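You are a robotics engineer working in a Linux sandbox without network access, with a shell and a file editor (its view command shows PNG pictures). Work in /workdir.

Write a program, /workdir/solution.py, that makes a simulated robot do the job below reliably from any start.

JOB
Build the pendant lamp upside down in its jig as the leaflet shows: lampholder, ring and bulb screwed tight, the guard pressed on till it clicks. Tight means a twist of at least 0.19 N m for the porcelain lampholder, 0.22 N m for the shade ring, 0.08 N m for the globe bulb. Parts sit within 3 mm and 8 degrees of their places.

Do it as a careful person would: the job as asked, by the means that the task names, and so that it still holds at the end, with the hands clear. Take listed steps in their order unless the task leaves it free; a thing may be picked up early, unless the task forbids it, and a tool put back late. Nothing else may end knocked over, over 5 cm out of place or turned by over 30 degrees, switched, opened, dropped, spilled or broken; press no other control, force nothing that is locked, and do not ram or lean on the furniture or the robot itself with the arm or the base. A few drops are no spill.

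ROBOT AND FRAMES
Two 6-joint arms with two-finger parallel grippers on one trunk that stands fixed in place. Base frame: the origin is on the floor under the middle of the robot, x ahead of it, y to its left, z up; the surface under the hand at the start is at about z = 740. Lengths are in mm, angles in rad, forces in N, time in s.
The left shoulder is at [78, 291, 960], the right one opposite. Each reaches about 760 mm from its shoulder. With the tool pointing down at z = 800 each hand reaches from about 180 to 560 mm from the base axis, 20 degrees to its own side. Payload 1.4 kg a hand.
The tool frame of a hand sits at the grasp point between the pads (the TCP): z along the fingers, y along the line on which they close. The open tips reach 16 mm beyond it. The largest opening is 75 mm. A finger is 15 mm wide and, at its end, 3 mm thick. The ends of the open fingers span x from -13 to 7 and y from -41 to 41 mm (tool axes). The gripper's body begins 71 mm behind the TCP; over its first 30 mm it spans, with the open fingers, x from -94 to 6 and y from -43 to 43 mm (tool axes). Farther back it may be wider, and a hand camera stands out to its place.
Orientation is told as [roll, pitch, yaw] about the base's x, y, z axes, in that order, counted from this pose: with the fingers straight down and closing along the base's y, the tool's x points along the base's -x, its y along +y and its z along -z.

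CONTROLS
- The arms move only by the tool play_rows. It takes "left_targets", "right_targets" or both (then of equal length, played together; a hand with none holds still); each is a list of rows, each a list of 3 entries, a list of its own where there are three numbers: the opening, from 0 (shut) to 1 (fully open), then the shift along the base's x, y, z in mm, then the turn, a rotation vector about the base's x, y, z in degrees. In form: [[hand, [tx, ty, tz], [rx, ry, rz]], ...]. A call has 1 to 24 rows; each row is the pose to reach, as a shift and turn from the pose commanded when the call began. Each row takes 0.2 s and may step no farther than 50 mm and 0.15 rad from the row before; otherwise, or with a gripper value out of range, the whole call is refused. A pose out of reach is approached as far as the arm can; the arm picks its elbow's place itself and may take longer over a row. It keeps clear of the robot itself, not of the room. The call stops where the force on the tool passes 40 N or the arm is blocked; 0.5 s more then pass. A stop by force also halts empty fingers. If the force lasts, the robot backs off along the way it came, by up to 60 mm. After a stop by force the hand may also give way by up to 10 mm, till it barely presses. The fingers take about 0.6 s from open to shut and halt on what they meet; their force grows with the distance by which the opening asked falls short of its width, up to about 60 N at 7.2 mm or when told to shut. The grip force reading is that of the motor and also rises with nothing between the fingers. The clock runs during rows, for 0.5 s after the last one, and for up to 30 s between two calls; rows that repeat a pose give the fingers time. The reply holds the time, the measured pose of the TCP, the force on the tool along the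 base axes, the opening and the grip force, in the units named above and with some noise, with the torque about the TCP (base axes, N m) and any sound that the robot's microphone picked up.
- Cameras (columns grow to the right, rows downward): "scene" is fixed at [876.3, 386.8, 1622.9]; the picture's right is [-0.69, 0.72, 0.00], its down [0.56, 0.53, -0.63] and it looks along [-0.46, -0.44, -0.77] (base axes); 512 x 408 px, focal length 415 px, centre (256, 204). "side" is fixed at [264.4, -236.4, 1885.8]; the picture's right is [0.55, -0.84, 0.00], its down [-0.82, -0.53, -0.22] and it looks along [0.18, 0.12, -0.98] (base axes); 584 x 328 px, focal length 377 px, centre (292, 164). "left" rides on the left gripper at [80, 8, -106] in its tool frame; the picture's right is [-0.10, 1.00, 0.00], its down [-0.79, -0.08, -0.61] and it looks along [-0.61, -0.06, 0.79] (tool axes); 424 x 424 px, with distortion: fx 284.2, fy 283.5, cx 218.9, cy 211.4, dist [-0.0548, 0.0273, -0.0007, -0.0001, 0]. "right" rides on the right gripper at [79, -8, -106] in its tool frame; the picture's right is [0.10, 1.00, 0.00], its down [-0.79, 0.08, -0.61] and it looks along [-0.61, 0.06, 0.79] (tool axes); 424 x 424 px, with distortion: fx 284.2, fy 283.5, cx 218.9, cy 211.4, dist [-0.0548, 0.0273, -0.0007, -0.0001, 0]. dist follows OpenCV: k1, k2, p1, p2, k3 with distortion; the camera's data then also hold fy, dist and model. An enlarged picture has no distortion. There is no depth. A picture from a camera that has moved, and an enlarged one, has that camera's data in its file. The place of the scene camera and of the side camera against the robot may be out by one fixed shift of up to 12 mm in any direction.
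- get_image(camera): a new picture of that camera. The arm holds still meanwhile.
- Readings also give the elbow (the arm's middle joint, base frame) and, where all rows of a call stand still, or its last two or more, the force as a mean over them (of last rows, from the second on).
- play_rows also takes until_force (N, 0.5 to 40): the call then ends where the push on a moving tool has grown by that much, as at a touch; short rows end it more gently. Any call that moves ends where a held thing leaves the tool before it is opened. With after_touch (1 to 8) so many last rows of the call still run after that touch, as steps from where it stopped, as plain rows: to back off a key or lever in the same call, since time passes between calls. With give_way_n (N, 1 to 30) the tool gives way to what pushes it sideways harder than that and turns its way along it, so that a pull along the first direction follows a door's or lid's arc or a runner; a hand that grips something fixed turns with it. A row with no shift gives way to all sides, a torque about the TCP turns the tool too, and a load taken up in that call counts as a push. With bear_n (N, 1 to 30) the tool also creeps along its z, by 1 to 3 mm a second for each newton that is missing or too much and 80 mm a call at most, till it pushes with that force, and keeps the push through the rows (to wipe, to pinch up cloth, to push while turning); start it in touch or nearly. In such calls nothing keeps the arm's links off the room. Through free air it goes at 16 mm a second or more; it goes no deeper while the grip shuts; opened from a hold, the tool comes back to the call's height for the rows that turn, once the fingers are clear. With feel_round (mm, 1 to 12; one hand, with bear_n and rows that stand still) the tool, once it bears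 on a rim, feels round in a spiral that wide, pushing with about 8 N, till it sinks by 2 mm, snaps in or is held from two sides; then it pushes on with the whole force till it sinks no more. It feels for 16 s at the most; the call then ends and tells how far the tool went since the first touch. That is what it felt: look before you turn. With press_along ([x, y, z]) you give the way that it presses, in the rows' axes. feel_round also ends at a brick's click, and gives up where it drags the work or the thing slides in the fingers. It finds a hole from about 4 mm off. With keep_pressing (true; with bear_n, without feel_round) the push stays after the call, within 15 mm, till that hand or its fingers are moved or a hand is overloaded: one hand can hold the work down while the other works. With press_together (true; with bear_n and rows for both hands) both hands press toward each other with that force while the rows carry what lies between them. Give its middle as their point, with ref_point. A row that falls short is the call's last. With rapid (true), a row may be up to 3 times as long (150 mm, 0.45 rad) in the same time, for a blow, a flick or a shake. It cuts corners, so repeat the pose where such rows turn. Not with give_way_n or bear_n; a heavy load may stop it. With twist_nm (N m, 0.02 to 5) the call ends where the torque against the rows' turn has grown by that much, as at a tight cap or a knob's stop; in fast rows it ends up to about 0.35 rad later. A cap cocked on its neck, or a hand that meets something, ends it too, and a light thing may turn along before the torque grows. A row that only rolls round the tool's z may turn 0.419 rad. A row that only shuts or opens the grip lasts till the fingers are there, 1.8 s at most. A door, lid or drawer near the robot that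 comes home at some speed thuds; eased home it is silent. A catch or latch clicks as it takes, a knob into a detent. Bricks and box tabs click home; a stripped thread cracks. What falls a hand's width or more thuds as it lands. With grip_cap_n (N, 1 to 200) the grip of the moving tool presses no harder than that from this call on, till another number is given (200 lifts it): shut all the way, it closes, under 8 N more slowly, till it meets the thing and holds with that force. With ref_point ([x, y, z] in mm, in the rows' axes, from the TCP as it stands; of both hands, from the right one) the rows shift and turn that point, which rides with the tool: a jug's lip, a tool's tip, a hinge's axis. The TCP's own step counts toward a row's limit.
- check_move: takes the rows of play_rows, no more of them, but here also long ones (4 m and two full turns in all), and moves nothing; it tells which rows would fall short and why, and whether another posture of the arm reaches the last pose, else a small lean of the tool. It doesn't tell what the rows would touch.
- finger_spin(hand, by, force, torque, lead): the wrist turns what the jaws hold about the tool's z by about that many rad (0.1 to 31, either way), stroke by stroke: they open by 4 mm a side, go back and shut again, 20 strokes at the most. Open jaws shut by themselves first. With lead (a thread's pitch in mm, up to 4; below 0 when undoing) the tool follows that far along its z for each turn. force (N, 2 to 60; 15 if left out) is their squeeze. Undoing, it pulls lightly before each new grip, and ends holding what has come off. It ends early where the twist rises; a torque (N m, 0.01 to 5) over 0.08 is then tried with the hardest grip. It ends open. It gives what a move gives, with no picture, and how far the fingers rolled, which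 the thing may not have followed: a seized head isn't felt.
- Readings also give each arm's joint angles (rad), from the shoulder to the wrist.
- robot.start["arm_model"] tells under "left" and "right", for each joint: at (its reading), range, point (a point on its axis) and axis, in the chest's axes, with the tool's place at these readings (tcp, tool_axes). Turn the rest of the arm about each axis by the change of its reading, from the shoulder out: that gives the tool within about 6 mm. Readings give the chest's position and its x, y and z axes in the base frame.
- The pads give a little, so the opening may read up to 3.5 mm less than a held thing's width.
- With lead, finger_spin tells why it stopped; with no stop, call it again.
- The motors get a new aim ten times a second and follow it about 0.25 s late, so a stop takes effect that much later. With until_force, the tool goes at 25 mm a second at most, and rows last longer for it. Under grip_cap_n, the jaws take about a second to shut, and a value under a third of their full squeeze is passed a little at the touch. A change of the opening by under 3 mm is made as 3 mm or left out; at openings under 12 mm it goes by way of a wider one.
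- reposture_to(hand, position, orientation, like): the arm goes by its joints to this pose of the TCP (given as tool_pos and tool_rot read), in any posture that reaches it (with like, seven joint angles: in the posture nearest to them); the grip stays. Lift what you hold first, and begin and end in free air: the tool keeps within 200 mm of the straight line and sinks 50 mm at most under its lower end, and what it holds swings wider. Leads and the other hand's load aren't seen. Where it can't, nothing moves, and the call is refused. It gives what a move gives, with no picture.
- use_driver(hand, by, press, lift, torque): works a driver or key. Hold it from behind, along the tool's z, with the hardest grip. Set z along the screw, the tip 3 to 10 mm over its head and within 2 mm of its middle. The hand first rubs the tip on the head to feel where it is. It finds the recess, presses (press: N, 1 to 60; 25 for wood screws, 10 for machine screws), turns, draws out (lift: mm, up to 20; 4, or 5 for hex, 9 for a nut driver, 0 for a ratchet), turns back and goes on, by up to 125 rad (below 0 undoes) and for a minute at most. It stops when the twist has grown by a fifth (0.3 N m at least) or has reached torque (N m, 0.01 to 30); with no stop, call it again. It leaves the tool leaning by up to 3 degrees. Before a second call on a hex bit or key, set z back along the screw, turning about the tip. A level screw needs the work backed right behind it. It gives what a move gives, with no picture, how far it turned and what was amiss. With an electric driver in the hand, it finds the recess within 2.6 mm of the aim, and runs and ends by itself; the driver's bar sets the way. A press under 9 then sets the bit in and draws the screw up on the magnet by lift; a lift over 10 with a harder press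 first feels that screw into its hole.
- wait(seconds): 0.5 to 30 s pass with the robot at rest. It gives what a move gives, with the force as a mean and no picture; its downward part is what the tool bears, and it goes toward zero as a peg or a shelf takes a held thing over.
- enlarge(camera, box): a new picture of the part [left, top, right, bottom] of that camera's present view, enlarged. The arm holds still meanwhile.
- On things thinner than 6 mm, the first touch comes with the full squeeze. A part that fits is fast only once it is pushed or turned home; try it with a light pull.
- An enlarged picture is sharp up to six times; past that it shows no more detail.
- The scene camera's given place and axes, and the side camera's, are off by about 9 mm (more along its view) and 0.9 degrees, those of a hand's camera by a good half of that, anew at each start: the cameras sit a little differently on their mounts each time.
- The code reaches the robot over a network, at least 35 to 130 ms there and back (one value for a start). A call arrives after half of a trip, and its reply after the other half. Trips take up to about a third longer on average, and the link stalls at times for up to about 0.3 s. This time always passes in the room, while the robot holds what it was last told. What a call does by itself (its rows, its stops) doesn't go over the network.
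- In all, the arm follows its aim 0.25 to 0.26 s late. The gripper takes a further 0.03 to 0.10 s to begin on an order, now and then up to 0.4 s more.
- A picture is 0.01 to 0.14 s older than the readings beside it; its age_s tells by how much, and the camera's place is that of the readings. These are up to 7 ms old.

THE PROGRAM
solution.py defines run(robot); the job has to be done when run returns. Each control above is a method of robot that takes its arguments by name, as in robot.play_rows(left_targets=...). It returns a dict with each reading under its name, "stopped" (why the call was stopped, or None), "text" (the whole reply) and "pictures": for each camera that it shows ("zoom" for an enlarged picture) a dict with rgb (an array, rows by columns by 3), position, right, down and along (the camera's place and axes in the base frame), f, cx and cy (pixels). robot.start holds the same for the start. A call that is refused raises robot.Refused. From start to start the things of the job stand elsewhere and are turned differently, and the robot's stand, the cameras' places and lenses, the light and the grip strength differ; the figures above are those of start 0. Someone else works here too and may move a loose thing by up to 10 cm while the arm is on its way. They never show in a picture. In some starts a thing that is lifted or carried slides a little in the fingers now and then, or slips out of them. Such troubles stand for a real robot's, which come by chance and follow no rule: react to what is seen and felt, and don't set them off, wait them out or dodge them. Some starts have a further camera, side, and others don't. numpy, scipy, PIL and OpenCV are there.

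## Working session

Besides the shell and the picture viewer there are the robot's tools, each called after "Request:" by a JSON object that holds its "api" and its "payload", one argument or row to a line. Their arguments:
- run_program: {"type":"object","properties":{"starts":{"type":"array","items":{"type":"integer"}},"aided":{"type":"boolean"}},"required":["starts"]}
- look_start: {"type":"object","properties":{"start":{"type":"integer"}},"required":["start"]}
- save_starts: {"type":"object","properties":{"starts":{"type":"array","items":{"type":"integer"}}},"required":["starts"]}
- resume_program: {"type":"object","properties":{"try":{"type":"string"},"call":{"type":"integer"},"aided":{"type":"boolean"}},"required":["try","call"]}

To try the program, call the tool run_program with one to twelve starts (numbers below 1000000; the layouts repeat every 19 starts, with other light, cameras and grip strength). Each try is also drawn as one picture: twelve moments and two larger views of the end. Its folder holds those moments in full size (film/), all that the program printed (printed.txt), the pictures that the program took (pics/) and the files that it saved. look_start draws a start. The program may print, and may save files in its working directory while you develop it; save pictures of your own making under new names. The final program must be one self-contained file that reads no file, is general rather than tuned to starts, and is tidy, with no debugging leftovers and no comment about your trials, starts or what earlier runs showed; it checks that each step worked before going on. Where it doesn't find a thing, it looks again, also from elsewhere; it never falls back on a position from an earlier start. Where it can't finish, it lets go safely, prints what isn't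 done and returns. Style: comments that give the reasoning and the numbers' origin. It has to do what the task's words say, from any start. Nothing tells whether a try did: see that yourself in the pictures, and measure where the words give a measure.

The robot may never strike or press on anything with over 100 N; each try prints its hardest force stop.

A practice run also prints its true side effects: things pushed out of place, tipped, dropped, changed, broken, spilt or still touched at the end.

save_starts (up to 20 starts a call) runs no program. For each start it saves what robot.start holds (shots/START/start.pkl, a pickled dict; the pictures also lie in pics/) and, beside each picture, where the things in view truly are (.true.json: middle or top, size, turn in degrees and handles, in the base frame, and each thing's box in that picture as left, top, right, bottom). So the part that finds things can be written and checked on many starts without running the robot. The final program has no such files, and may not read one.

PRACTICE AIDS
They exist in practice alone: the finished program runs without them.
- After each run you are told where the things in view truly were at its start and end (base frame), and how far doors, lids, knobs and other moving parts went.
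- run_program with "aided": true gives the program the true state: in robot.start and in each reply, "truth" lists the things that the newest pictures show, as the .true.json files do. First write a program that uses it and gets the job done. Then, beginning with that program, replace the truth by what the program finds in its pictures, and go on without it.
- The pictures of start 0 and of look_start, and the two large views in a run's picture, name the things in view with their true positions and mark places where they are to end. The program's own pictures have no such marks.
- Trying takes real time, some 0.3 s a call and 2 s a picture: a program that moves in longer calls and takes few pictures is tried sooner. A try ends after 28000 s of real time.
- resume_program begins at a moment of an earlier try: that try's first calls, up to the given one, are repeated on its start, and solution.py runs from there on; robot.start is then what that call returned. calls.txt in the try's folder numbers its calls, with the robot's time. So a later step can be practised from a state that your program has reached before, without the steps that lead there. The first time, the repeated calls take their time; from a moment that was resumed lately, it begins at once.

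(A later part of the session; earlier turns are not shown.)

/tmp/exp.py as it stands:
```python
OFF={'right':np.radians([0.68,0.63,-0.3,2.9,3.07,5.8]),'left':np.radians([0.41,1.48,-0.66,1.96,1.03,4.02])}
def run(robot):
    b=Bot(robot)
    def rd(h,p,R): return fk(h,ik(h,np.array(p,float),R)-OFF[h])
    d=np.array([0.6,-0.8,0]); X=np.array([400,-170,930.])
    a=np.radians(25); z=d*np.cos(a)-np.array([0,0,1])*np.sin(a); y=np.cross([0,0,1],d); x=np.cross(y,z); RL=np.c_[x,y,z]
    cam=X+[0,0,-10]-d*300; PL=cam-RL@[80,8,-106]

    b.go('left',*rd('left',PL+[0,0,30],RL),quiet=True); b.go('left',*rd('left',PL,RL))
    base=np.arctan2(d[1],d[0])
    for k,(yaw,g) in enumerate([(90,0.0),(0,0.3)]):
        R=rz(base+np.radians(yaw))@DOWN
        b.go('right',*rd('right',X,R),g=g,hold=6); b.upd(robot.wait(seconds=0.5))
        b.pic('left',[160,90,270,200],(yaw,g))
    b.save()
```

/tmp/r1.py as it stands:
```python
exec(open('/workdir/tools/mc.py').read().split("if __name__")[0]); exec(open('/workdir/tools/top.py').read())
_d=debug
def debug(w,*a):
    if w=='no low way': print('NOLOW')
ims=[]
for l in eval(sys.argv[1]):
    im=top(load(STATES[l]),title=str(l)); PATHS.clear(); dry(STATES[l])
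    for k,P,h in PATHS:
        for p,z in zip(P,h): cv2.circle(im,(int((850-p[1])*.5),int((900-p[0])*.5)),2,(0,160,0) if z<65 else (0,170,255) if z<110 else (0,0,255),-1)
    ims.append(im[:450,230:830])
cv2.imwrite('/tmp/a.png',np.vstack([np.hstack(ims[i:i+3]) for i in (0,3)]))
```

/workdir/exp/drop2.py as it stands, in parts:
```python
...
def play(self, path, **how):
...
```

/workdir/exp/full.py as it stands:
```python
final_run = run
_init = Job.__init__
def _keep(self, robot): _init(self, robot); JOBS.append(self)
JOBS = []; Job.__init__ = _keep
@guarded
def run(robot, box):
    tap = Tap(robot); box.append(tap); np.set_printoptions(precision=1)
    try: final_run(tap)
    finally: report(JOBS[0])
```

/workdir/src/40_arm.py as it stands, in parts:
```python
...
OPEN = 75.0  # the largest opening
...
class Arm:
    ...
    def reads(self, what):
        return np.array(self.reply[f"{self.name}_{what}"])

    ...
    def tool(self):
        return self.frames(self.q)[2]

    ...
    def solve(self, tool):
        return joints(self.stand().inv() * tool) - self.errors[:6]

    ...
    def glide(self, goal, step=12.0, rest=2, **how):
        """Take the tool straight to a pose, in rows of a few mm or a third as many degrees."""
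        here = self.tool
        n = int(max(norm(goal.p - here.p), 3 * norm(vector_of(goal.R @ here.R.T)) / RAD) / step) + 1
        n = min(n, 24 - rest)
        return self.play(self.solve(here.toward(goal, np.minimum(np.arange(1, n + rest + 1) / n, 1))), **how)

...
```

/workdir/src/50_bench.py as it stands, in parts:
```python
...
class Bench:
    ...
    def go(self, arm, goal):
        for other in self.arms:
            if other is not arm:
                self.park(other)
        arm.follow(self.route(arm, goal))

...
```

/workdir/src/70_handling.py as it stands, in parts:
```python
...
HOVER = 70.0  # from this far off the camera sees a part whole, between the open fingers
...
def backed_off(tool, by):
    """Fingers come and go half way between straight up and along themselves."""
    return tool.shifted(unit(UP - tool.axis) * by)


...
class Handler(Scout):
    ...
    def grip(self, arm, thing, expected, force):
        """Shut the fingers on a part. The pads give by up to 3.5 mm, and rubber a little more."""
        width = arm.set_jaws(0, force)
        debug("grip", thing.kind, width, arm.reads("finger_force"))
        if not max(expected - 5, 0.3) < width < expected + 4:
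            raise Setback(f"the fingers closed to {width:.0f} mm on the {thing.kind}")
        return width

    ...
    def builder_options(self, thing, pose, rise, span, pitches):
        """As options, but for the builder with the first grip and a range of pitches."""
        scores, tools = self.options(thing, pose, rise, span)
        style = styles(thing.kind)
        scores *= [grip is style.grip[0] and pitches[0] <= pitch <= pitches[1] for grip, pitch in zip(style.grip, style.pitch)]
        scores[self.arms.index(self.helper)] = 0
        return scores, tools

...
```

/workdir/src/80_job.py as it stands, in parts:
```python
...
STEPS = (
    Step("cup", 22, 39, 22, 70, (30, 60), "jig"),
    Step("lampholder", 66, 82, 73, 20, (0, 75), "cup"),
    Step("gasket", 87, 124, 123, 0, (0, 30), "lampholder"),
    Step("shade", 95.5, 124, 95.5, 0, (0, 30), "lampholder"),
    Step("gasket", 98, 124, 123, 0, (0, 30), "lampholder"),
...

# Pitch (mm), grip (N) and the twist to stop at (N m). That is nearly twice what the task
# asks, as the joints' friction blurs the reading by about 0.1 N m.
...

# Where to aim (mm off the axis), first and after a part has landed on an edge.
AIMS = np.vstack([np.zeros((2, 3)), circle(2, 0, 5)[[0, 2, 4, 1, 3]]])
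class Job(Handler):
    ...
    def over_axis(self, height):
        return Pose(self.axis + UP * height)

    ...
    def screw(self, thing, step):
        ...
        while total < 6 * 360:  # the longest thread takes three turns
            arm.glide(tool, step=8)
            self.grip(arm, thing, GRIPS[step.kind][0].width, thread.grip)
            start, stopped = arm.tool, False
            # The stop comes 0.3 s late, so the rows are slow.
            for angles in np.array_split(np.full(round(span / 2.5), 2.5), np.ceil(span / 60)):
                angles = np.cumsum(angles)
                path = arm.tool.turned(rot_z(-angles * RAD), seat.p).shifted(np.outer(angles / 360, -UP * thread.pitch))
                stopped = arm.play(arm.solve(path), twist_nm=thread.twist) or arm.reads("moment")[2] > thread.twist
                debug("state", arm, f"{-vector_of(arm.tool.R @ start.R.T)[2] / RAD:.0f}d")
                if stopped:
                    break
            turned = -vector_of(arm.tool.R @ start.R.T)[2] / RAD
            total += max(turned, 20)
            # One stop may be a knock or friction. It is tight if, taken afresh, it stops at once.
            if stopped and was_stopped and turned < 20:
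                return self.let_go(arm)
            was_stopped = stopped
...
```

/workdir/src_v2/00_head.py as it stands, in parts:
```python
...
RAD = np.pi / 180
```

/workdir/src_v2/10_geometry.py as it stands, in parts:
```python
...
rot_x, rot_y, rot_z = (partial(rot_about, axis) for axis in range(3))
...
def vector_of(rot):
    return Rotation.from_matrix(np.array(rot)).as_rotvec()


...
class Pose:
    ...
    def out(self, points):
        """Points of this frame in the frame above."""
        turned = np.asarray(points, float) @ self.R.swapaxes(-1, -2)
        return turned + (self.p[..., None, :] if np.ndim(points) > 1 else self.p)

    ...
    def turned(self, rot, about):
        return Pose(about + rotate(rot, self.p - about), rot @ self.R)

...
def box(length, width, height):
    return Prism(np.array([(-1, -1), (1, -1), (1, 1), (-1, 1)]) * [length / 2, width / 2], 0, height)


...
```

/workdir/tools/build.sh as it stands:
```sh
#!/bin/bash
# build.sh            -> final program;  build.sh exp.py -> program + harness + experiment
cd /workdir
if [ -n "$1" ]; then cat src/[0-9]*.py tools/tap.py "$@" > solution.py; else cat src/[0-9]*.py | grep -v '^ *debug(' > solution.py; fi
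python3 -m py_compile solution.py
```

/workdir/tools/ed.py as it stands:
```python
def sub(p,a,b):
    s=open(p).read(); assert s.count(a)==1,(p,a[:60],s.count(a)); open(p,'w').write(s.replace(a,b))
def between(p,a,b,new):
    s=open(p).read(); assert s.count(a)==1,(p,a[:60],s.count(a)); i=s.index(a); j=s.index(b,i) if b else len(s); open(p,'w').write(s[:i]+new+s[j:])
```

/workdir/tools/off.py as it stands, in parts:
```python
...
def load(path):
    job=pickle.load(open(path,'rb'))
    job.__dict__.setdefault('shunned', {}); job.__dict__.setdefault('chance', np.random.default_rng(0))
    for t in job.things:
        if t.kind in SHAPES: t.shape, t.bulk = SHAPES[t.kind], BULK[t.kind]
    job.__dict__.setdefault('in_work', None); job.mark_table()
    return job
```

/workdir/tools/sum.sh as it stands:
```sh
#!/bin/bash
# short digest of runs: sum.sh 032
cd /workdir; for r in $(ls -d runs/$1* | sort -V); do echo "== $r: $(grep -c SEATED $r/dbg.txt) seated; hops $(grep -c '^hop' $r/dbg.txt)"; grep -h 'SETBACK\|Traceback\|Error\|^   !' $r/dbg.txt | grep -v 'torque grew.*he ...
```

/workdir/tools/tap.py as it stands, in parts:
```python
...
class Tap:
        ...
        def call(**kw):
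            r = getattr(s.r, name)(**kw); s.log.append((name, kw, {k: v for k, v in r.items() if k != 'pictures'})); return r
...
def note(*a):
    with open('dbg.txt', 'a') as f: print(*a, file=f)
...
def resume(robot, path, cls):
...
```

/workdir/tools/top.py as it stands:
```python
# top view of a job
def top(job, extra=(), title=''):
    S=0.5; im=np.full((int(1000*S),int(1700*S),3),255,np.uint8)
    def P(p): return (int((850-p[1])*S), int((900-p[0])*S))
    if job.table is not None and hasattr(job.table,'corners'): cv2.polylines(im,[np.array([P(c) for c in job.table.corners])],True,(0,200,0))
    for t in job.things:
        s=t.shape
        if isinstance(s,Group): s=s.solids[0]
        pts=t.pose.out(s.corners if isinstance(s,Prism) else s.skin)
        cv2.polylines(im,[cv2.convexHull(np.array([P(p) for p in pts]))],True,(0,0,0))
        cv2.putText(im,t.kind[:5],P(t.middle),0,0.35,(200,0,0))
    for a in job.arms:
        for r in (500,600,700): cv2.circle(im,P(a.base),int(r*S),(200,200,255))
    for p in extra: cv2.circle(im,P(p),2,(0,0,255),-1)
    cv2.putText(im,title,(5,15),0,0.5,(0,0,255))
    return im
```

View /workdir/runs/042_start69/film.png

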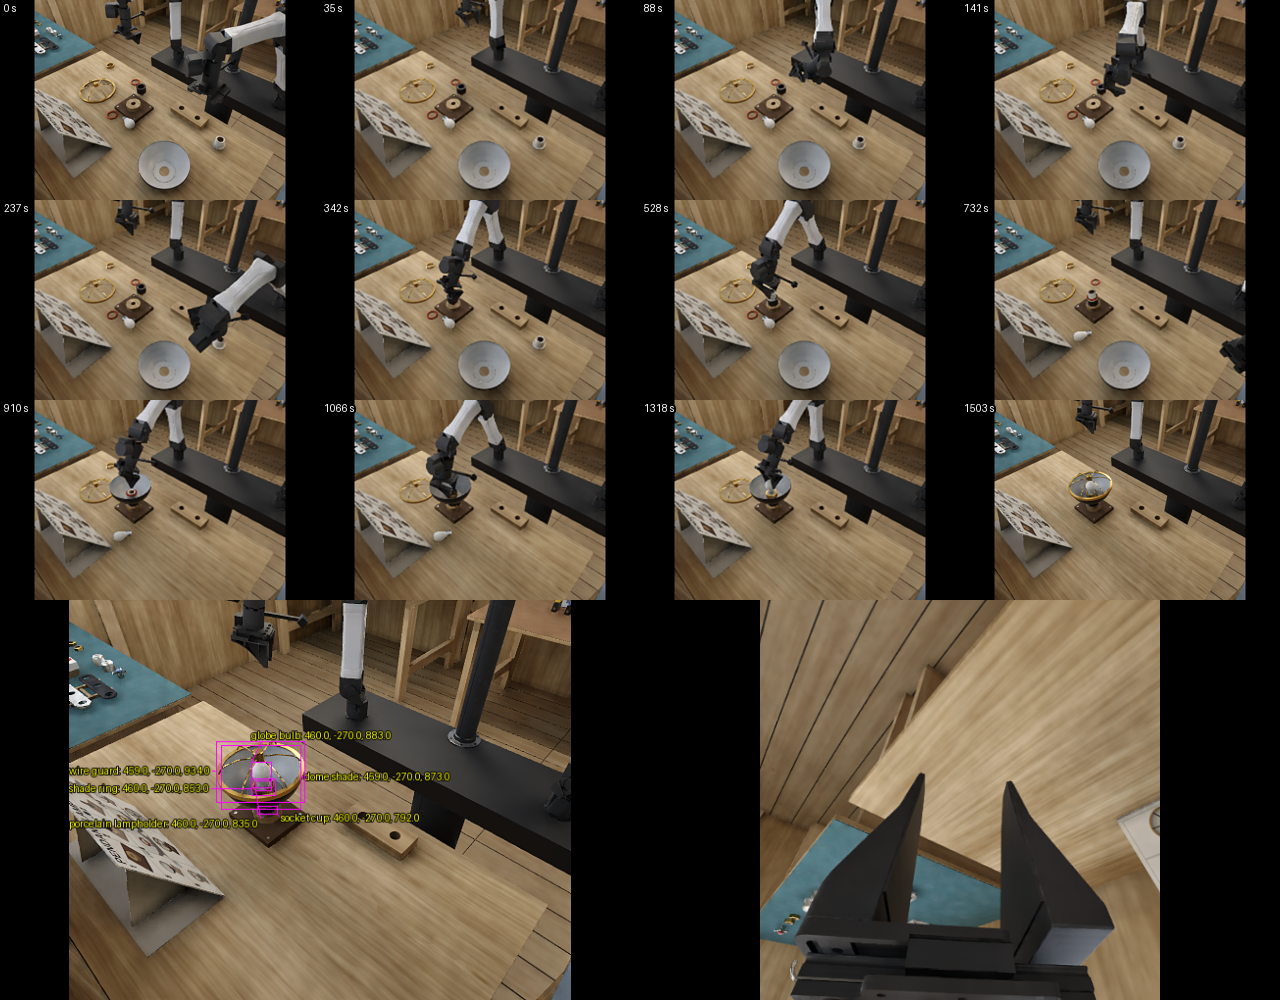

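```bash
cd /workdir; python3 - <<'E'
import glob,re
for r in sorted(glob.glob('runs/042_*')):
    L=open(r+'/dbg.txt').read().split('\n'); cur=None; out={}
    for l in L:
        if l.startswith('screw'): cur=l.split()[1]; out[cur]=[l.split()[2]]
        m=re.match(r'(-?\d+)d t .* M \[(.*?)\] w',l)
        if m and cur: out[cur].append(f"{m[1]}d:{m[2].split()[2]}"+('*' if 'stop None' not in l else ''))
    print(r[-7:])
    for k,v in out.items(): print('   ',k,'span',v[0],len(v)-1,' '.join(v[-6:]))
E
grep -h "torque grew" runs/042_start69/dbg.txt | cut -c1-220 | head -8; grep -h "^f[0-9]" runs/042_*/dbg.txt | awk '{print $1}' | tr '\n' ' '
```

```text
start63
    lampholder span 120 20 59d:0.1 120d:0.1 60d:0.1 120d:0.2 13d:-0.* 2d:-0.*
    ring span 90 26 44d:0.1 89d:0. 44d:0.1 89d:0.1 11d:0.1* 10d:-0.*
    bulb span 120 14 60d:-0. 119d:0. 59d:0.1 119d:0.2 6d:-0.1* 1d:-0.*
start66
    lampholder span 120 20 59d:0.1 119d:0.1 59d:0.1 118d:0.2 16d:0.* 2d:0.1*
    ring span 120 20 59d:0.1 120d:0.1 60d:0.1 119d:0.1 15d:0.1* 11d:0.*
    bulb span 120 14 59d:0.1 119d:0.1 60d:0. 119d:0.1 6d:0.1* 0d:0.*
start67
    lampholder span 120 20 59d:0.1 119d:0.1 59d:0.1 118d:0.2 13d:0.1* 0d:-0.*
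    ring span 120 20 59d:0.1 120d:0.1 59d:0.1 119d:0.2 7d:0.1* 2d:0.*
    bulb span 120 14 59d:0.1 119d:0.1 60d:0. 119d:0.1 8d:-0.* 0d:-0.*
start69
    lampholder span 120 20 59d:0.1 119d:0. 59d:0. 119d:0.2 15d:0.1* 0d:0.1*
    ring span 120 20 60d:0.1 120d:0.1 59d:0.1 119d:0.1 9d:0.* 7d:0.1*
    bulb span 120 14 59d:0.1 119d:0.1 59d:0.1 119d:0.2 5d:0.* 0d:0.*
start79
    lampholder span 120 20 60d:0.1 119d:0.1 60d:0.1 119d:0.3 17d:0.1* -0d:0.*
    ring span 120 20 59d:0.1 119d:0.1 59d:0. 119d:0.1 12d:0.* 8d:0.*
    bulb span 120 13 120d:0. 60d:0.1 120d:0.1 59d:0. 119d:0.2 4d:-0.*
start89
    lampholder span 120 20 59d:0.1 120d:0.1 59d:0.1 119d:0.2 13d:0.1* 0d:0.1*
    ring span 120 20 59d:0. 119d:0.1 59d:0.1 119d:0.1 12d:0.1* 2d:0.*
    bulb span 120 14 59d:0.1 119d:0.1 59d:0.1 119d:0.2 5d:0.* 0d:-0.*
   ! right stopped: stopped in row 10 (right hand): the torque grew by the amount asked; the commanded pose is now the measured one | heard: None F [-3.4 -0.1  0.5] M [0.  0.  0.1] w 39.0
15d t 639.3 tool [ 458.  -268.4  851.7] part  F [-3.4 -0.1  0.5] Fm [] M [0.  0.  0.1] w 39.0 55.1 stop in row 10 (right hand): the torque grew by the amount asked; t 
   ! right stopped: stopped in row 3 (right hand): the torque grew by the amount asked; the commanded pose is now the measured one | heard: None F [-2.7 -0.4  0.2] M [ 0.  -0.   0.1] w 38.8
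0d t 645.7 tool [ 459.1 -268.   852. ] part  F [-2.7 -0.4  0.2] Fm [] M [ 0.  -0.   0.1] w 38.8 53.8 stop in row 3 (right hand): the torque grew by the amount asked; th 
   ! right stopped: stopped in row 6 (right hand): the torque grew by the amount asked; the commanded pose is now the measured one | heard: None F [ 0.3 -0.9 -0.1] M [0. 0. 0.] w 53.5
9d t 1154.0 tool [ 460.4 -267.4  865.5] part  F [ 0.3 -0.9 -0.1] Fm [] M [0. 0. 0.] w 53.5 54.9 stop in row 6 (right hand): the torque grew by the amount asked; th 
   ! right stopped: stopped in row 5 (right hand): the torque grew by the amount asked; the commanded pose is now the measured one | heard: None F [-0.4 -0.7  0.8] M [0.  0.1 0.1] w 53.0
7d t 1161.2 tool [ 461.2 -268.2  865.8] part  F [-0.4 -0.7  0.8] Fm [] M [0.  0.1 0.1] w 53.0 48.1 stop in row 5 (right hand): the torque grew by the amount asked; th 
f4 f10 f14 f18 f21 f4 f10 f14 f18 f21 f4 f10 f14 f18 f21 f4 f10 f14 f18 f21 f4 f10 f14 f18 f21 f4 f10 f14 f18 f21 
```

```bash
cd /workdir; cat > exp/undo.py <<'E'
_screw = Job.screw
def screw(self, thing, step):
    let_go = self.let_go
    def probe(arm):
        seat = self.over_axis(step.seat); start = arm.tool; out = []
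        for a in range(26):
            arm.play(arm.solve(arm.tool.turned(rot_z(np.full(3, 0.8 * RAD)), seat.p)))
            out.append(f"{vector_of(arm.tool.R @ start.R.T)[2] / RAD:.1f}:{arm.reads('moment')[2]:.2f}")
        note('UNDO', step.kind, *out)
        let_go(arm)
    self.let_go = probe
    _screw(self, thing, step)
    del self.let_go
    _screw(self, thing, step)
Job.screw = screw
E
tools/build.sh exp/full.py exp/undo.py
```

```text
(no output)
```

Request:
{"api": "run_program", "payload": {
  "starts": [68,71]
}}

```text
start 68: the program ran to its end; ended at 1511 s after 696 calls; force stops 0; side effects: none; picture: runs/043_start68/film.png
truly, at the start (base frame, mm): socket cup middle [360.0, -223.0, 770.0], turned -165.0 degrees; shade gasket middle [430.0, -334.0, 744.0], turned -151.0 degrees; dome shade middle [612.0, -83.0, 777.0], turned -91.0 degrees; shade gasket middle [403.0, -487.0, 744.0], turned -76.0 degrees; porcelain lampholder middle [439.0, 158.0, 769.0], turned -115.0 degrees; shade ring middle [382.0, -659.0, 747.0], turned -67.0 degrees; globe bulb middle [438.0, -259.0, 759.0], turned 165.0 degrees; wire guard middle [592.0, -525.0, 771.0], turned -75.0 degrees; parts block middle [405.0, -20.0, 755.0], turned -90.0 degrees
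truly, at the end (base frame, mm): socket cup middle [560.0, -270.0, 792.0], turned 148.0 degrees; shade gasket middle [560.0, -271.0, 831.0], turned 155.0 degrees; dome shade middle [559.0, -271.0, 873.0], turned -100.0 degrees; shade gasket middle [561.0, -270.0, 842.0], turned -57.0 degrees; porcelain lampholder middle [560.0, -270.0, 835.0], turned 143.0 degrees; shade ring middle [560.0, -270.0, 853.0], turned -73.0 degrees; globe bulb middle [560.0, -270.0, 883.0], turned 122.0 degrees; wire guard middle [559.0, -271.0, 934.0], turned -72.0 degrees; oak floor sample middle [400.0, 770.0, 748.0], turned -98.0 degrees
Setback: the cup isn't where it was.
The lamp is built.

start 71: the program ran to its end; ended at 1549 s after 734 calls; force stops 0; side effects: none; picture: runs/043_start71/film.png
truly, at the start (base frame, mm): socket cup middle [380.0, -299.0, 770.0], turned -19.0 degrees; shade gasket middle [530.0, -540.0, 744.0], turned 134.0 degrees; dome shade middle [742.0, -155.0, 777.0], turned -58.0 degrees; shade gasket middle [407.0, -203.0, 744.0], turned 90.0 degrees; porcelain lampholder middle [679.0, 39.0, 769.0], turned -98.0 degrees; shade ring middle [350.0, -398.0, 747.0], turned 84.0 degrees; globe bulb middle [520.0, -239.0, 759.0], turned 0.0 degrees; wire guard middle [291.0, -636.0, 771.0], turned -144.0 degrees; parts block middle [555.0, -88.0, 755.0], turned -135.0 degrees
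truly, at the end (base frame, mm): socket cup middle [488.0, -375.0, 792.0], turned -77.0 degrees; shade gasket middle [488.0, -374.0, 831.0], turned -128.0 degrees; dome shade middle [489.0, -375.0, 873.0], turned -54.0 degrees; shade gasket middle [488.0, -374.0, 842.0], turned 81.0 degrees; porcelain lampholder middle [488.0, -375.0, 835.0], turned -130.0 degrees; shade ring middle [488.0, -375.0, 853.0], turned 119.0 degrees; globe bulb middle [488.0, -375.0, 883.0], turned -177.0 degrees; wire guard middle [489.0, -375.0, 934.0], turned -142.0 degrees
The lamp is built.
```

```bash
cd /workdir; grep -h "^UNDO" runs/043_*/dbg.txt | cut -c1-330; tools/sum.sh 043
```

```text
UNDO lampholder 0.1:-0.02 0.9:-0.03 1.9:-0.02 2.7:-0.05 3.3:-0.01 4.3:0.01 4.9:-0.01 5.7:-0.02 6.6:-0.05 7.3:-0.03 8.3:0.01 9.1:-0.02 9.8:-0.03 10.7:-0.01 11.3:-0.30 11.9:-0.27 12.5:-0.35 13.3:-0.31 14.1:-0.28 15.2:-0.32 15.5:-0.26 16.6:-0.30 17.5:-0.29 18.1:-0.25 19.0:-0.27 20.0:-0.28
UNDO ring 0.3:-0.01 1.1:0.00 1.8:-0.06 2.3:-0.03 3.3:-0.03 3.9:-0.05 5.0:-0.04 5.6:-0.07 6.5:-0.04 7.4:-0.04 8.0:-0.02 9.1:-0.05 9.7:-0.06 10.4:-0.08 10.8:-0.16 11.5:-0.19 12.3:-0.25 13.3:-0.23 13.9:-0.19 14.7:-0.23 15.6:-0.29 16.1:-0.25 16.4:-0.27 17.4:-0.19 18.3:-0.21 19.1:-0.15
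UNDO bulb 0.4:-0.01 0.9:-0.07 1.7:-0.04 2.4:-0.05 3.1:0.00 3.8:-0.01 4.8:-0.01 5.6:-0.03 6.3:-0.08 7.3:-0.13 8.0:-0.04 8.7:-0.05 9.6:-0.03 10.2:-0.04 11.1:-0.16 11.8:-0.15 12.7:-0.14 13.4:-0.14 14.4:-0.16 15.0:-0.15 16.1:-0.15 16.8:-0.17 17.4:-0.12 18.4:-0.16 19.2:-0.14 20.0:-0.14
UNDO lampholder -0.0:0.01 0.8:-0.03 1.7:-0.03 2.4:-0.04 3.3:0.02 4.2:-0.05 4.8:-0.03 5.6:-0.02 6.4:-0.01 7.3:-0.01 8.2:0.00 8.8:-0.04 9.2:-0.13 9.3:-0.20 9.7:-0.28 10.2:-0.30 10.8:-0.30 11.7:-0.38 12.7:-0.32 13.2:-0.32 13.8:-0.41 14.7:-0.32 15.8:-0.38 16.4:-0.43 17.5:-0.38 18.0:-0.31
UNDO ring 0.2:-0.03 0.8:-0.09 1.3:-0.07 2.6:-0.04 3.0:-0.06 4.2:-0.06 4.6:-0.06 5.5:-0.09 6.7:-0.08 7.0:-0.04 7.9:-0.07 8.7:-0.09 9.8:-0.04 10.3:-0.09 10.6:-0.15 11.2:-0.20 11.5:-0.25 12.0:-0.32 12.8:-0.35 13.8:-0.34 14.4:-0.29 15.3:-0.32 16.2:-0.32 17.0:-0.25 18.5:-0.12 19.2:-0.16
UNDO bulb 0.6:-0.01 1.6:-0.04 2.5:0.08 2.6:-0.01 3.7:-0.05 4.3:-0.06 5.2:-0.06 6.2:-0.05 6.8:-0.05 7.7:-0.03 8.5:0.01 9.3:-0.07 10.0:-0.08 11.0:-0.15 12.0:-0.12 12.0:-0.16 12.7:-0.17 13.5:-0.11 14.5:-0.17 15.4:-0.14 16.0:-0.14 16.9:-0.16 17.8:-0.14 18.4:-0.14 19.5:-0.11 20.2:-0.11
== runs/043_start68: 8 seated; hops 11
      1 SETBACK the cup isn't where it was
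      1    ! right stopped: stopped in row 5 (right hand): the held thing left the tool; the commanded pose is now the measured one | heard: None F [ 0.1 -1.2 -0.9] M [-0.  0.  0
== runs/043_start71: 8 seated; hops 12
```

```bash
cd /workdir; grep -n -B4 -A4 "left the tool" runs/043_start68/dbg.txt | cut -c1-200 | head -30; python3 - <<'E'
exec(open('/workdir/tools/ed.py').read())
p='/workdir/src/80_job.py'
between(p,'# Pitch (mm), grip (N) and the twist','# Where to aim','''# Pitch (mm), grip (N) and the twist to stop at (N m). That is two to three times what the
# task asks: the joints' friction blurs the reading by about 0.1 N m, and a thread holds
# against undoing with only about 60 % of the twist that it was given.
Thread = namedtuple("Thread", "pitch grip twist")
THREADS = {"lampholder": Thread(1.7, 60, 0.45), "ring": Thread(2.3, 60, 0.6), "bulb": Thread(3.6, 20, 0.26)}

''')
sub(p,'''                stopped = arm.play(arm.solve(path), twist_nm=thread.twist) or arm.reads("moment")[2] > thread.twist
''','''                more = thread.twist - np.clip(arm.reads("moment")[2], 0, thread.twist / 2)
                stopped = arm.play(arm.solve(path), twist_nm=float(more)) or arm.reads("moment")[2] > thread.twist
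''')
E
sed -i 's/range(26)/range(30)/' exp/undo.py; tools/build.sh exp/full.py exp/undo.py
```

```text
243-push19 [-0.1  0.2 18. ] t 893.9 tool [ 564.3 -266.3  881.1] part  F [-0.1 -0.5  1.5] Fm [ 0.1 -0.3  1.2] M [ 0.  0. -0.] w 45.5 0.0 stop None 
244-push14 [ 1.1 -0.1 14.9] t 895.1 tool [ 565.6 -266.6  878. ] part  F [-0.1 -0.7  2.4] Fm [-0.3  0.1  2.3] M [-0.  0.  0.] w 45.8 0.5 stop None 
245-push8 [ 1.1 -0.2 11.3] t 896.2 tool [ 565.5 -266.7  874.4] part  F [0.4 0.  7.2] Fm [ 0.9 -0.5  6.9] M [-0.1 -0.   0. ] w 46.5 5.6 stop None 
246-push3 [1.5 0.5 6.9] t 897.4 tool [ 566.  -266.   869.9] part  F [-5.4 -0.8 10.7] Fm [-5.  -0.5 10. ] M [-0.  -0.1  0. ] w 46.9 7.2 stop None 
247:   ! right stopped: stopped in row 5 (right hand): the held thing left the tool; the commanded pose is now the measured one | heard: None F [ 0.1 -1.2 -0.9] M [-0.  0.  0.] w 45.5
248-fit#86 right gasket 1.0 172 [ 567.  -263.6  838.6] [-0.2 -0.2 57.3]
249-on lamp gasket True [1.3 0.6 0.6] [-0.2 -0.2 57.3]
250-SEATED gasket [1.3 0.6 0.6] [-0.2 -0.2 57.3]
251-CHECKPOINT 5_built after call 415
```

Request:
{"api": "run_program", "payload": {
  "starts": [72,73,74]
}}

```text
start 72: the program ran to its end; ended at 1579 s after 692 calls; force stops 0; side effects: none; picture: runs/044_start72/film.png
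truly, at the start (base frame, mm): socket cup middle [545.0, 171.0, 770.0], turned 117.0 degrees; shade gasket middle [671.0, -348.0, 744.0], turned -24.0 degrees; dome shade middle [570.0, 8.0, 777.0], turned -83.0 degrees; shade gasket middle [561.0, -388.0, 744.0], turned 86.0 degrees; porcelain lampholder middle [397.0, 194.0, 769.0], turned -11.0 degrees; shade ring middle [390.0, -596.0, 747.0], turned -75.0 degrees; globe bulb middle [446.0, -330.0, 759.0], turned -165.0 degrees; wire guard middle [566.0, -570.0, 771.0], turned -83.0 degrees; parts block middle [405.0, -20.0, 755.0], turned -90.0 degrees
truly, at the end (base frame, mm): socket cup middle [560.0, -270.0, 792.0], turned 88.0 degrees; shade gasket middle [560.0, -270.0, 842.0], turned -50.0 degrees; dome shade middle [559.0, -270.0, 873.0], turned -111.0 degrees; shade gasket middle [561.0, -271.0, 831.0], turned 46.0 degrees; porcelain lampholder middle [560.0, -270.0, 835.0], turned -123.0 degrees; shade ring middle [560.0, -270.0, 853.0], turned -81.0 degrees; globe bulb middle [560.0, -270.0, 883.0], turned -162.0 degrees; wire guard middle [559.0, -270.0, 934.0], turned -79.0 degrees; oak floor sample middle [400.0, 770.0, 748.0], turned -98.0 degrees
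The lamp is built.

start 73: the program ran to its end; ended at 1489 s after 685 calls; force stops 0; side effects: none; picture: runs/044_start73/film.png
truly, at the start (base frame, mm): socket cup middle [347.0, -137.0, 770.0], turned 54.0 degrees; shade gasket middle [500.0, -388.0, 744.0], turned -35.0 degrees; dome shade middle [749.0, -63.0, 777.0], turned -130.0 degrees; shade gasket middle [383.0, -371.0, 744.0], turned 63.0 degrees; porcelain lampholder middle [748.0, 185.0, 769.0], turned -155.0 degrees; shade ring middle [334.0, -257.0, 747.0], turned 47.0 degrees; globe bulb middle [510.0, 18.0, 787.0], turned -146.0 degrees; wire guard middle [271.0, -528.0, 771.0], turned -53.0 degrees; parts block middle [552.0, 46.0, 755.0], turned -146.0 degrees
truly, at the end (base frame, mm): socket cup middle [488.0, -233.0, 792.0], turned 41.0 degrees; shade gasket middle [489.0, -233.0, 831.0], turned 70.0 degrees; dome shade middle [488.0, -233.0, 873.0], turned -168.0 degrees; shade gasket middle [488.0, -233.0, 842.0], turned 63.0 degrees; porcelain lampholder middle [488.0, -233.0, 835.0], turned -168.0 degrees; shade ring middle [488.0, -233.0, 853.0], turned 19.0 degrees; globe bulb middle [488.0, -233.0, 883.0], turned 119.0 degrees; wire guard middle [488.0, -233.0, 934.0], turned -53.0 degrees
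The lamp is built.

start 74: the program ran to its end; ended at 1570 s after 702 calls; force stops 0; side effects: none; picture: runs/044_start74/film.png
truly, at the start (base frame, mm): socket cup middle [542.0, 228.0, 770.0], turned -38.0 degrees; shade gasket middle [342.0, 87.0, 744.0], turned -5.0 degrees; dome shade middle [573.0, 478.0, 777.0], turned 111.0 degrees; shade gasket middle [354.0, -129.0, 744.0], turned -105.0 degrees; porcelain lampholder middle [345.0, 535.0, 769.0], turned -108.0 degrees; shade ring middle [327.0, -282.0, 747.0], turned -88.0 degrees; globe bulb middle [423.0, 253.0, 759.0], turned 142.0 degrees; wire guard middle [530.0, -156.0, 771.0], turned 170.0 degrees; parts block middle [355.0, 380.0, 755.0], turned -90.0 degrees
truly, at the end (base frame, mm): socket cup middle [510.0, 130.0, 792.0], turned -90.0 degrees; shade gasket middle [510.0, 129.0, 831.0], turned -5.0 degrees; dome shade middle [511.0, 131.0, 873.0], turned 36.0 degrees; shade gasket middle [510.0, 130.0, 842.0], turned -19.0 degrees; porcelain lampholder middle [510.0, 130.0, 835.0], turned -128.0 degrees; shade ring middle [510.0, 130.0, 853.0], turned -87.0 degrees; globe bulb middle [510.0, 130.0, 883.0], turned 179.0 degrees; wire guard middle [511.0, 131.0, 934.0], turned -123.0 degrees; parts block middle [355.0, 380.0, 755.0], turned -90.0 degrees
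The lamp is built.
```

```bash
cd /workdir; cat > tools/undo.py <<'E'
import glob,re,sys
for r in sorted(glob.glob(f'/workdir/runs/{sys.argv[1]}_*')):
    L=open(r+'/dbg.txt').read().split('\n'); v=[]
    print(r[-7:])
    for l in L:
        if l.startswith('screw'): v=[]
        m=re.match(r'(-?\d+)d t .* M \[(.*?)\] w',l)
        if m: v.append(f"{m[1]}d:{m[2].split()[2]}"+('*' if 'stop None' not in l else ''))
        if l.startswith('UNDO'): print('  ',l.split()[1],' '.join(v[-4:]),'| undo',' '.join(x.split(':')[1].replace('-0','') for x in l.split()[12:]))
E
python3 tools/undo.py 044; tools/sum.sh 044
```

```text
start72
   lampholder 60d:0.1 119d:0.1 18d:0.* 1d:0.1* | undo .15 .23 .21 .31 .31 .30 .31 .31 .35 .31 .35 .35 .29 .40 .33 .34 .35 .34 .32 .27
   ring 59d:0.1 119d:0.1 11d:0.* 8d:0.1* | undo .02 .03 .04 .06 .25 .24 .21 .21 .25 .24 .23 .20 .23 .17 .25 .23 .21 .22 .22 .21
   bulb 60d:0.1 120d:0.2 6d:-0.* 1d:0.* | undo .10 .03 0.00 .21 .17 .17 .13 .18 .17 .14 .21 .11 .15 .11 .13 .14 .05 .12 .12 .12
start73
   lampholder 59d:0.1 118d:0.2 15d:0.* 0d:0.* | undo .02 .07 .11 .26 .35 .33 .33 .39 .37 .38 .34 .38 .38 .39 .36 .36 .30 .32 .30 .28
   ring 60d:0.1 119d:0.1 13d:0.1* 8d:0.1* | undo .10 .05 .08 .06 .11 .09 .19 .25 .29 .28 .28 .30 .33 .29 .30 .28 .31 .31 .33 .32
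   bulb 60d:0.1 119d:0.2 5d:0.1* 0d:0.* | undo .04 .10 .09 .06 .13 .12 .14 .18 .16 .13 .15 .13 .13 .13 .14 .12 .09 .10 .14 .12
start74
   lampholder 59d:0.1 119d:0.2 14d:0.* 1d:0.* | undo .06 .03 .13 .25 .31 .31 .32 .36 .32 .33 .39 .35 .34 .32 .30 .30 .29 .31 .27 .24
   ring 59d:0.1 119d:0.1 25d:0.1* 0d:0.* | undo .03 .06 .05 .09 .16 .14 .11 .19 .23 .25 .27 .18 .26 .30 .22 .26 .25 .27 .26 .23
   bulb 59d:0. 119d:0.2 6d:0.1* 0d:-0.* | undo .02 .09 .03 .09 .10 .12 .03 .10 .02 .18 .14 .13 .13 0.04 .09 .11 .12 .11 .12 .05
== runs/044_start72: 8 seated; hops 10
== runs/044_start73: 8 seated; hops 10
== runs/044_start74: 8 seated; hops 10
```

```bash
cd /workdir; cat exp/r1.py; grep CHECKPOINT runs/044_start72/dbg.txt | tr '\n' ';'; python3 -c "
import json;d=json.load(open('shots/0/pics/'+sorted(f for f in __import__('os').listdir('shots/0/pics') if 'true' in f)[0]));print(str(d)[:500])"
```

```text
@guarded
def run(robot, box):
    job, tap = resume(robot, '/workdir/runs/039_start51/state_2_built.pkl', Job); box.append(tap)
    np.set_printoptions(precision=1)
    job.build(); job.withdraw()
CHECKPOINT 0_built after call 124;CHECKPOINT 0_on after call 150;CHECKPOINT 1_built after call 151;CHECKPOINT 1_on after call 174;CHECKPOINT 2_built after call 288;CHECKPOINT 2_on after call 309;CHECKPOINT 3_built after call 310;CHECKPOINT 3_on after call 351;CHECKPOINT 4_built after call 352;CHECKPOINT 4_on after call 374;CHECKPOINT 5_built after call 387;CHECKPOINT 5_on after call 411;CHECKPOINT 6_built after call 525;CHECKPOINT 6_on after call 566;CHECKPOINT 7_built after call 662;CHECKPOINT 7_on after call 690;{'time_s': 0.0, 'things': [{'name': 'socket cup', 'centre': [639.0, -94.0, 770.0], 'size': [54.0, 54.0, 60.0], 'yaw': 78.0, 'tilt': 0, 'foot_top_z': [740.0, 800.0]}, {'name':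 'shade gasket', 'centre': [409.0, -232.0, 744.0], 'size': [56.0, 56.0, 8.0], 'yaw': 119.0, 'tilt': 0, 'foot_top_z': [740.0, 748.0], 'box': [-1, 169, 11, 196]}, {'name': 'dome shade', 'centre': [618.0, 181.0, 777.0], 'size': [200.0, 200.0, 75.0], 'yaw': 174.0, 'tilt': 0, 'foot_top_z': [740.0, 815.0], 'box': [201, 222, 308, 3
```

```bash
cd /workdir; cat > exp/ringtrace.py <<'E'
@guarded
def run(robot, box):
    job, tap = resume(robot, '/workdir/runs/044_start72/state_6_built.pkl', Job); box.append(tap)
    arm, step = job.builder, STEPS[5]; thing = job.built.pop(); seat = job.over_axis(step.seat)
    def truth():
        r = robot.get_image(camera='scene'); T = r['truth']; T = T['things'] if isinstance(T, dict) else T
        return ' '.join(f"{t['name'].split()[-1][:6]}{t['yaw']:.0f}" for t in T if t['name'].split()[-1] in ('cup', 'lampholder', 'ring', 'shade'))
    scores, tools = job.builder_options(thing, seat, 8, 120, step.pitches)
    tool = tools[np.unravel_index(scores.argmax(), scores.shape)].turned(rot_z(-80 * RAD), seat.p)
    arm.opening = OPEN; job.go(arm, arm.solve(backed_off(tool, HOVER)))
    for h in (30, 18, 8, 0): arm.glide(backed_off(tool, h), step=8)
    note('TR before', truth())
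    job.grip(arm, thing, 55, 60); start = arm.tool
    def sweep(d, n, limit):
        out = []
        for k in range(n):
            arm.play(arm.solve(arm.tool.turned(rot_z(np.full(3, d * RAD)), seat.p)))
            out.append(f"{vector_of(arm.tool.R @ start.R.T)[2] / RAD:.0f}:{arm.reads('moment')[2]:.2f}")
            if arm.reads('moment')[2] > limit: break
        note('TR', *out, '|', truth())
    sweep(-1, 25, 0.9)
    for _ in range(4): sweep(2, 9, 9)
    for _ in range(6):
        sweep(-2, 8, 0.8)
        if arm.reads('moment')[2] > 0.8: break
    job.let_go(arm); note('TR end', truth())
E
tools/build.sh exp/ringtrace.py
```

```text
(no output)
```

Request:
{"api": "resume_program", "payload": {
  "try": "044_start72",
  "call": 525,
  "aided": true
}}

```text
start 72: the program ran to its end; ended at 1351 s after 119 calls; force stops 0; side effects: none; picture: runs/045_start72/film.png
truly, at the start (base frame, mm): socket cup middle [545.0, 171.0, 770.0], turned 117.0 degrees; shade gasket middle [671.0, -348.0, 744.0], turned -24.0 degrees; dome shade middle [570.0, 8.0, 777.0], turned -83.0 degrees; shade gasket middle [561.0, -388.0, 744.0], turned 86.0 degrees; porcelain lampholder middle [397.0, 194.0, 769.0], turned -11.0 degrees; shade ring middle [390.0, -596.0, 747.0], turned -75.0 degrees; globe bulb middle [446.0, -330.0, 759.0], turned -165.0 degrees; wire guard middle [566.0, -570.0, 771.0], turned -83.0 degrees; parts block middle [405.0, -20.0, 755.0], turned -90.0 degrees
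truly, at the end (base frame, mm): socket cup middle [560.0, -270.0, 792.0], turned 84.0 degrees; shade gasket middle [560.0, -270.0, 842.0], turned -59.0 degrees; dome shade middle [559.0, -270.0, 873.0], turned -118.0 degrees; shade gasket middle [560.0, -271.0, 831.0], turned 40.0 degrees; porcelain lampholder middle [560.0, -270.0, 835.0], turned -127.0 degrees; shade ring middle [560.0, -270.0, 853.0], turned -90.0 degrees; globe bulb middle [446.0, -330.0, 759.0], turned -165.0 degrees; wire guard middle [566.0, -570.0, 771.0], turned -83.0 degrees; parts block middle [405.0, -20.0, 755.0], turned -90.0 degrees; lamp leaflet middle [880.0, -313.0, 873.0], turned -88.0 degrees; oak floor sample middle [400.0, 770.0, 748.0], turned -98.0 degrees
```

```bash
cd /workdir; grep -h "^TR\|Error\|Traceback" runs/045*/dbg.txt | cut -c1-260
```

```text
TR before cup85 shade-113 lampho-125 ring-84
TR -0:0.11 -1:0.16 -1:0.36 -1:0.44 -2:0.58 -3:0.67 -3:0.67 -4:0.71 -5:0.79 -5:0.81 -7:0.82 -8:0.76 -9:0.77 -10:0.75 -11:0.67 -12:0.65 -13:0.65 -15:0.58 -16:0.51 -18:0.37 -19:0.36 -20:0.25 -22:0.15 -23:0.21 -23:0.36 | cup84 shade-118 lampho-127 ring-91
TR -23:0.01 -21:-0.07 -19:-0.06 -17:-0.08 -15:-0.07 -13:-0.08 -11:-0.11 -10:-0.29 -9:-0.33 | cup96 shade-104 lampho-113 ring-76
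TR -6:-0.33 -4:-0.29 -2:-0.30 -0:-0.28 1:-0.30 4:-0.28 6:-0.24 8:-0.20 10:-0.19 | cup96 shade-85 lampho-95 ring-58
TR 12:-0.16 14:-0.15 17:-0.10 19:-0.09 21:-0.11 23:-0.07 25:-0.10 27:-0.03 29:-0.07 | cup96 shade-66 lampho-76 ring-39
TR 31:-0.07 33:-0.11 35:-0.07 36:-0.11 39:-0.05 41:-0.05 43:-0.07 45:-0.09 46:-0.08 | cup96 shade-48 lampho-58 ring-21
TR 45:0.05 44:0.05 41:0.08 40:0.06 38:0.04 36:0.03 34:0.07 32:0.07 | cup92 shade-63 lampho-73 ring-35
TR 29:0.09 28:0.07 26:0.07 24:0.04 22:0.05 20:0.05 18:0.04 16:0.03 | cup87 shade-79 lampho-89 ring-51
TR 14:0.06 12:0.07 10:0.02 8:0.06 6:0.09 4:0.10 2:0.07 0:0.11 | cup84 shade-94 lampho-104 ring-67
TR -2:0.19 -3:0.14 -6:0.24 -7:0.24 -9:0.25 -11:0.30 -13:0.32 -15:0.31 | cup84 shade-110 lampho-119 ring-82
TR -17:0.36 -19:0.36 -21:0.27 -23:0.35 -24:0.58 -25:0.84 | cup84 shade-118 lampho-127 ring-90
TR end cup84 shade-118 lampho-127 ring-90
```

```bash
cd /workdir; python3 - <<'E'
exec(open('/workdir/tools/ed.py').read())
p='/workdir/src/80_job.py'
between(p,'# Pitch (mm), grip (N) and the twist','# Where to aim','''# Pitch (mm), grip (N) and the twist to stop at (N m). That is a good twice what the task
# asks, as the joints' friction blurs the reading by about 0.1 N m, and well below the
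# 0.7 to 0.8 N m at which these grips begin to slip.
Thread = namedtuple("Thread", "pitch grip twist")
THREADS = {"lampholder": Thread(1.7, 60, 0.42), "ring": Thread(2.3, 60, 0.5), "bulb": Thread(3.6, 20, 0.22)}

''')
sub(p,'''                more = thread.twist - np.clip(arm.reads("moment")[2], 0, thread.twist / 2)
''','''                # The stop goes by how much the twist grows within the call.
                more = thread.twist - np.clip(arm.reads("moment")[2], 0, thread.twist / 2)
''')
E
cp -r src src_v3; cat src/[0-9]*.py | grep -v '^ *debug(' > /tmp/f.py; python3 -m pyflakes /tmp/f.py 2>&1 | head; grep -n '.\{121,\}' src/*.py | grep -v 'debug(' | cut -c1-200
```

```text
python3.13: No module named pyflakes
src/10_geometry.py:82:        return [self] + [self.turned(rot_of(self.R @ way * angle * RAD), about) for angle in angles for way in circle(1, 0, 8)]
src/20_parts.py:23:                 [circle(13.2, BOSS_TOP, 6)] + [circle(4.1, 17.5, 12) + [x, y, 0] for x in (-56, 56) for y in (-66, 66)]),
src/30_vision.py:186:MAP = np.stack([*np.meshgrid(np.arange(-90, 930, CELL), np.arange(-900, 900, CELL), indexing="ij")], -1) @ np.eye(2, 3) + UP * TABLE
src/40_arm.py:68:        return Pose(self.reads("tool_pos") - self.base, Rotation.from_euler("xyz", self.reads("tool_rot")).as_matrix() @ DOWN)
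src/40_arm.py:112:        hand = np.vstack([finger(balls, 0, side) for side in (-1, 1) for balls in (FINGER_END, FINGER_ROOT)] + [PALM, BEHIND])
src/50_bench.py:68:        return np.minimum(self.gap(centres, skip) - radii, (centres[..., 2] - radii - self.floor) * floor_weight).min(-1)
src/60_finding.py:79:                if fit.support > best.support and fit.count > 40 and (not by_colour or has_colour(view, thing, fit.pose)):
src/70_handling.py:104:        tools, scores = zip(*(self.ratings(arm, thing, turns_of(pose, every), holds, openings, rise, span) for arm in self.arms))
src/70_handling.py:114:            scores[better], tools.p[better], tools.R[better] = more[better] / abs(skew), others.p[better], others.R[better]
src/70_handling.py:121:        spots = spots[(self.table.distance(spots) < -10) & (np.min([arm.range_of(spots) for arm in self.arms], 0) < 680)]
src/70_handling.py:176:            swung = self.best_fit(view, thing, thing.pose.tilts((7, 14, 23, 33), tool.p), 14, 6, depth=5, by_colour=False)
src/70_handling.py:268:        scores *= [grip is style.grip[0] and pitches[0] <= pitch <= pitches[1] for grip, pitch in zip(style.grip, style.pitch)]
src/80_job.py:204:        leaning, cocked = ([tilt for pose in poses for tilt in pose.tilts(angles, pose.p)] for angles in ((8, 18), (8, 18, 30, 42, 55)))
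src/80_job.py:217:        return norm(off[:2]) < 4 + lean / 4 and low - 4 < off[2] < high + 4 and angle_between(thing.pose.axis, UP) < lean
src/80_job.py:256:        thing = min(self.loose(step.kind) or [self.find(step.kind, self.axis)], key=lambda t: norm(t.middle - self.axis))
```

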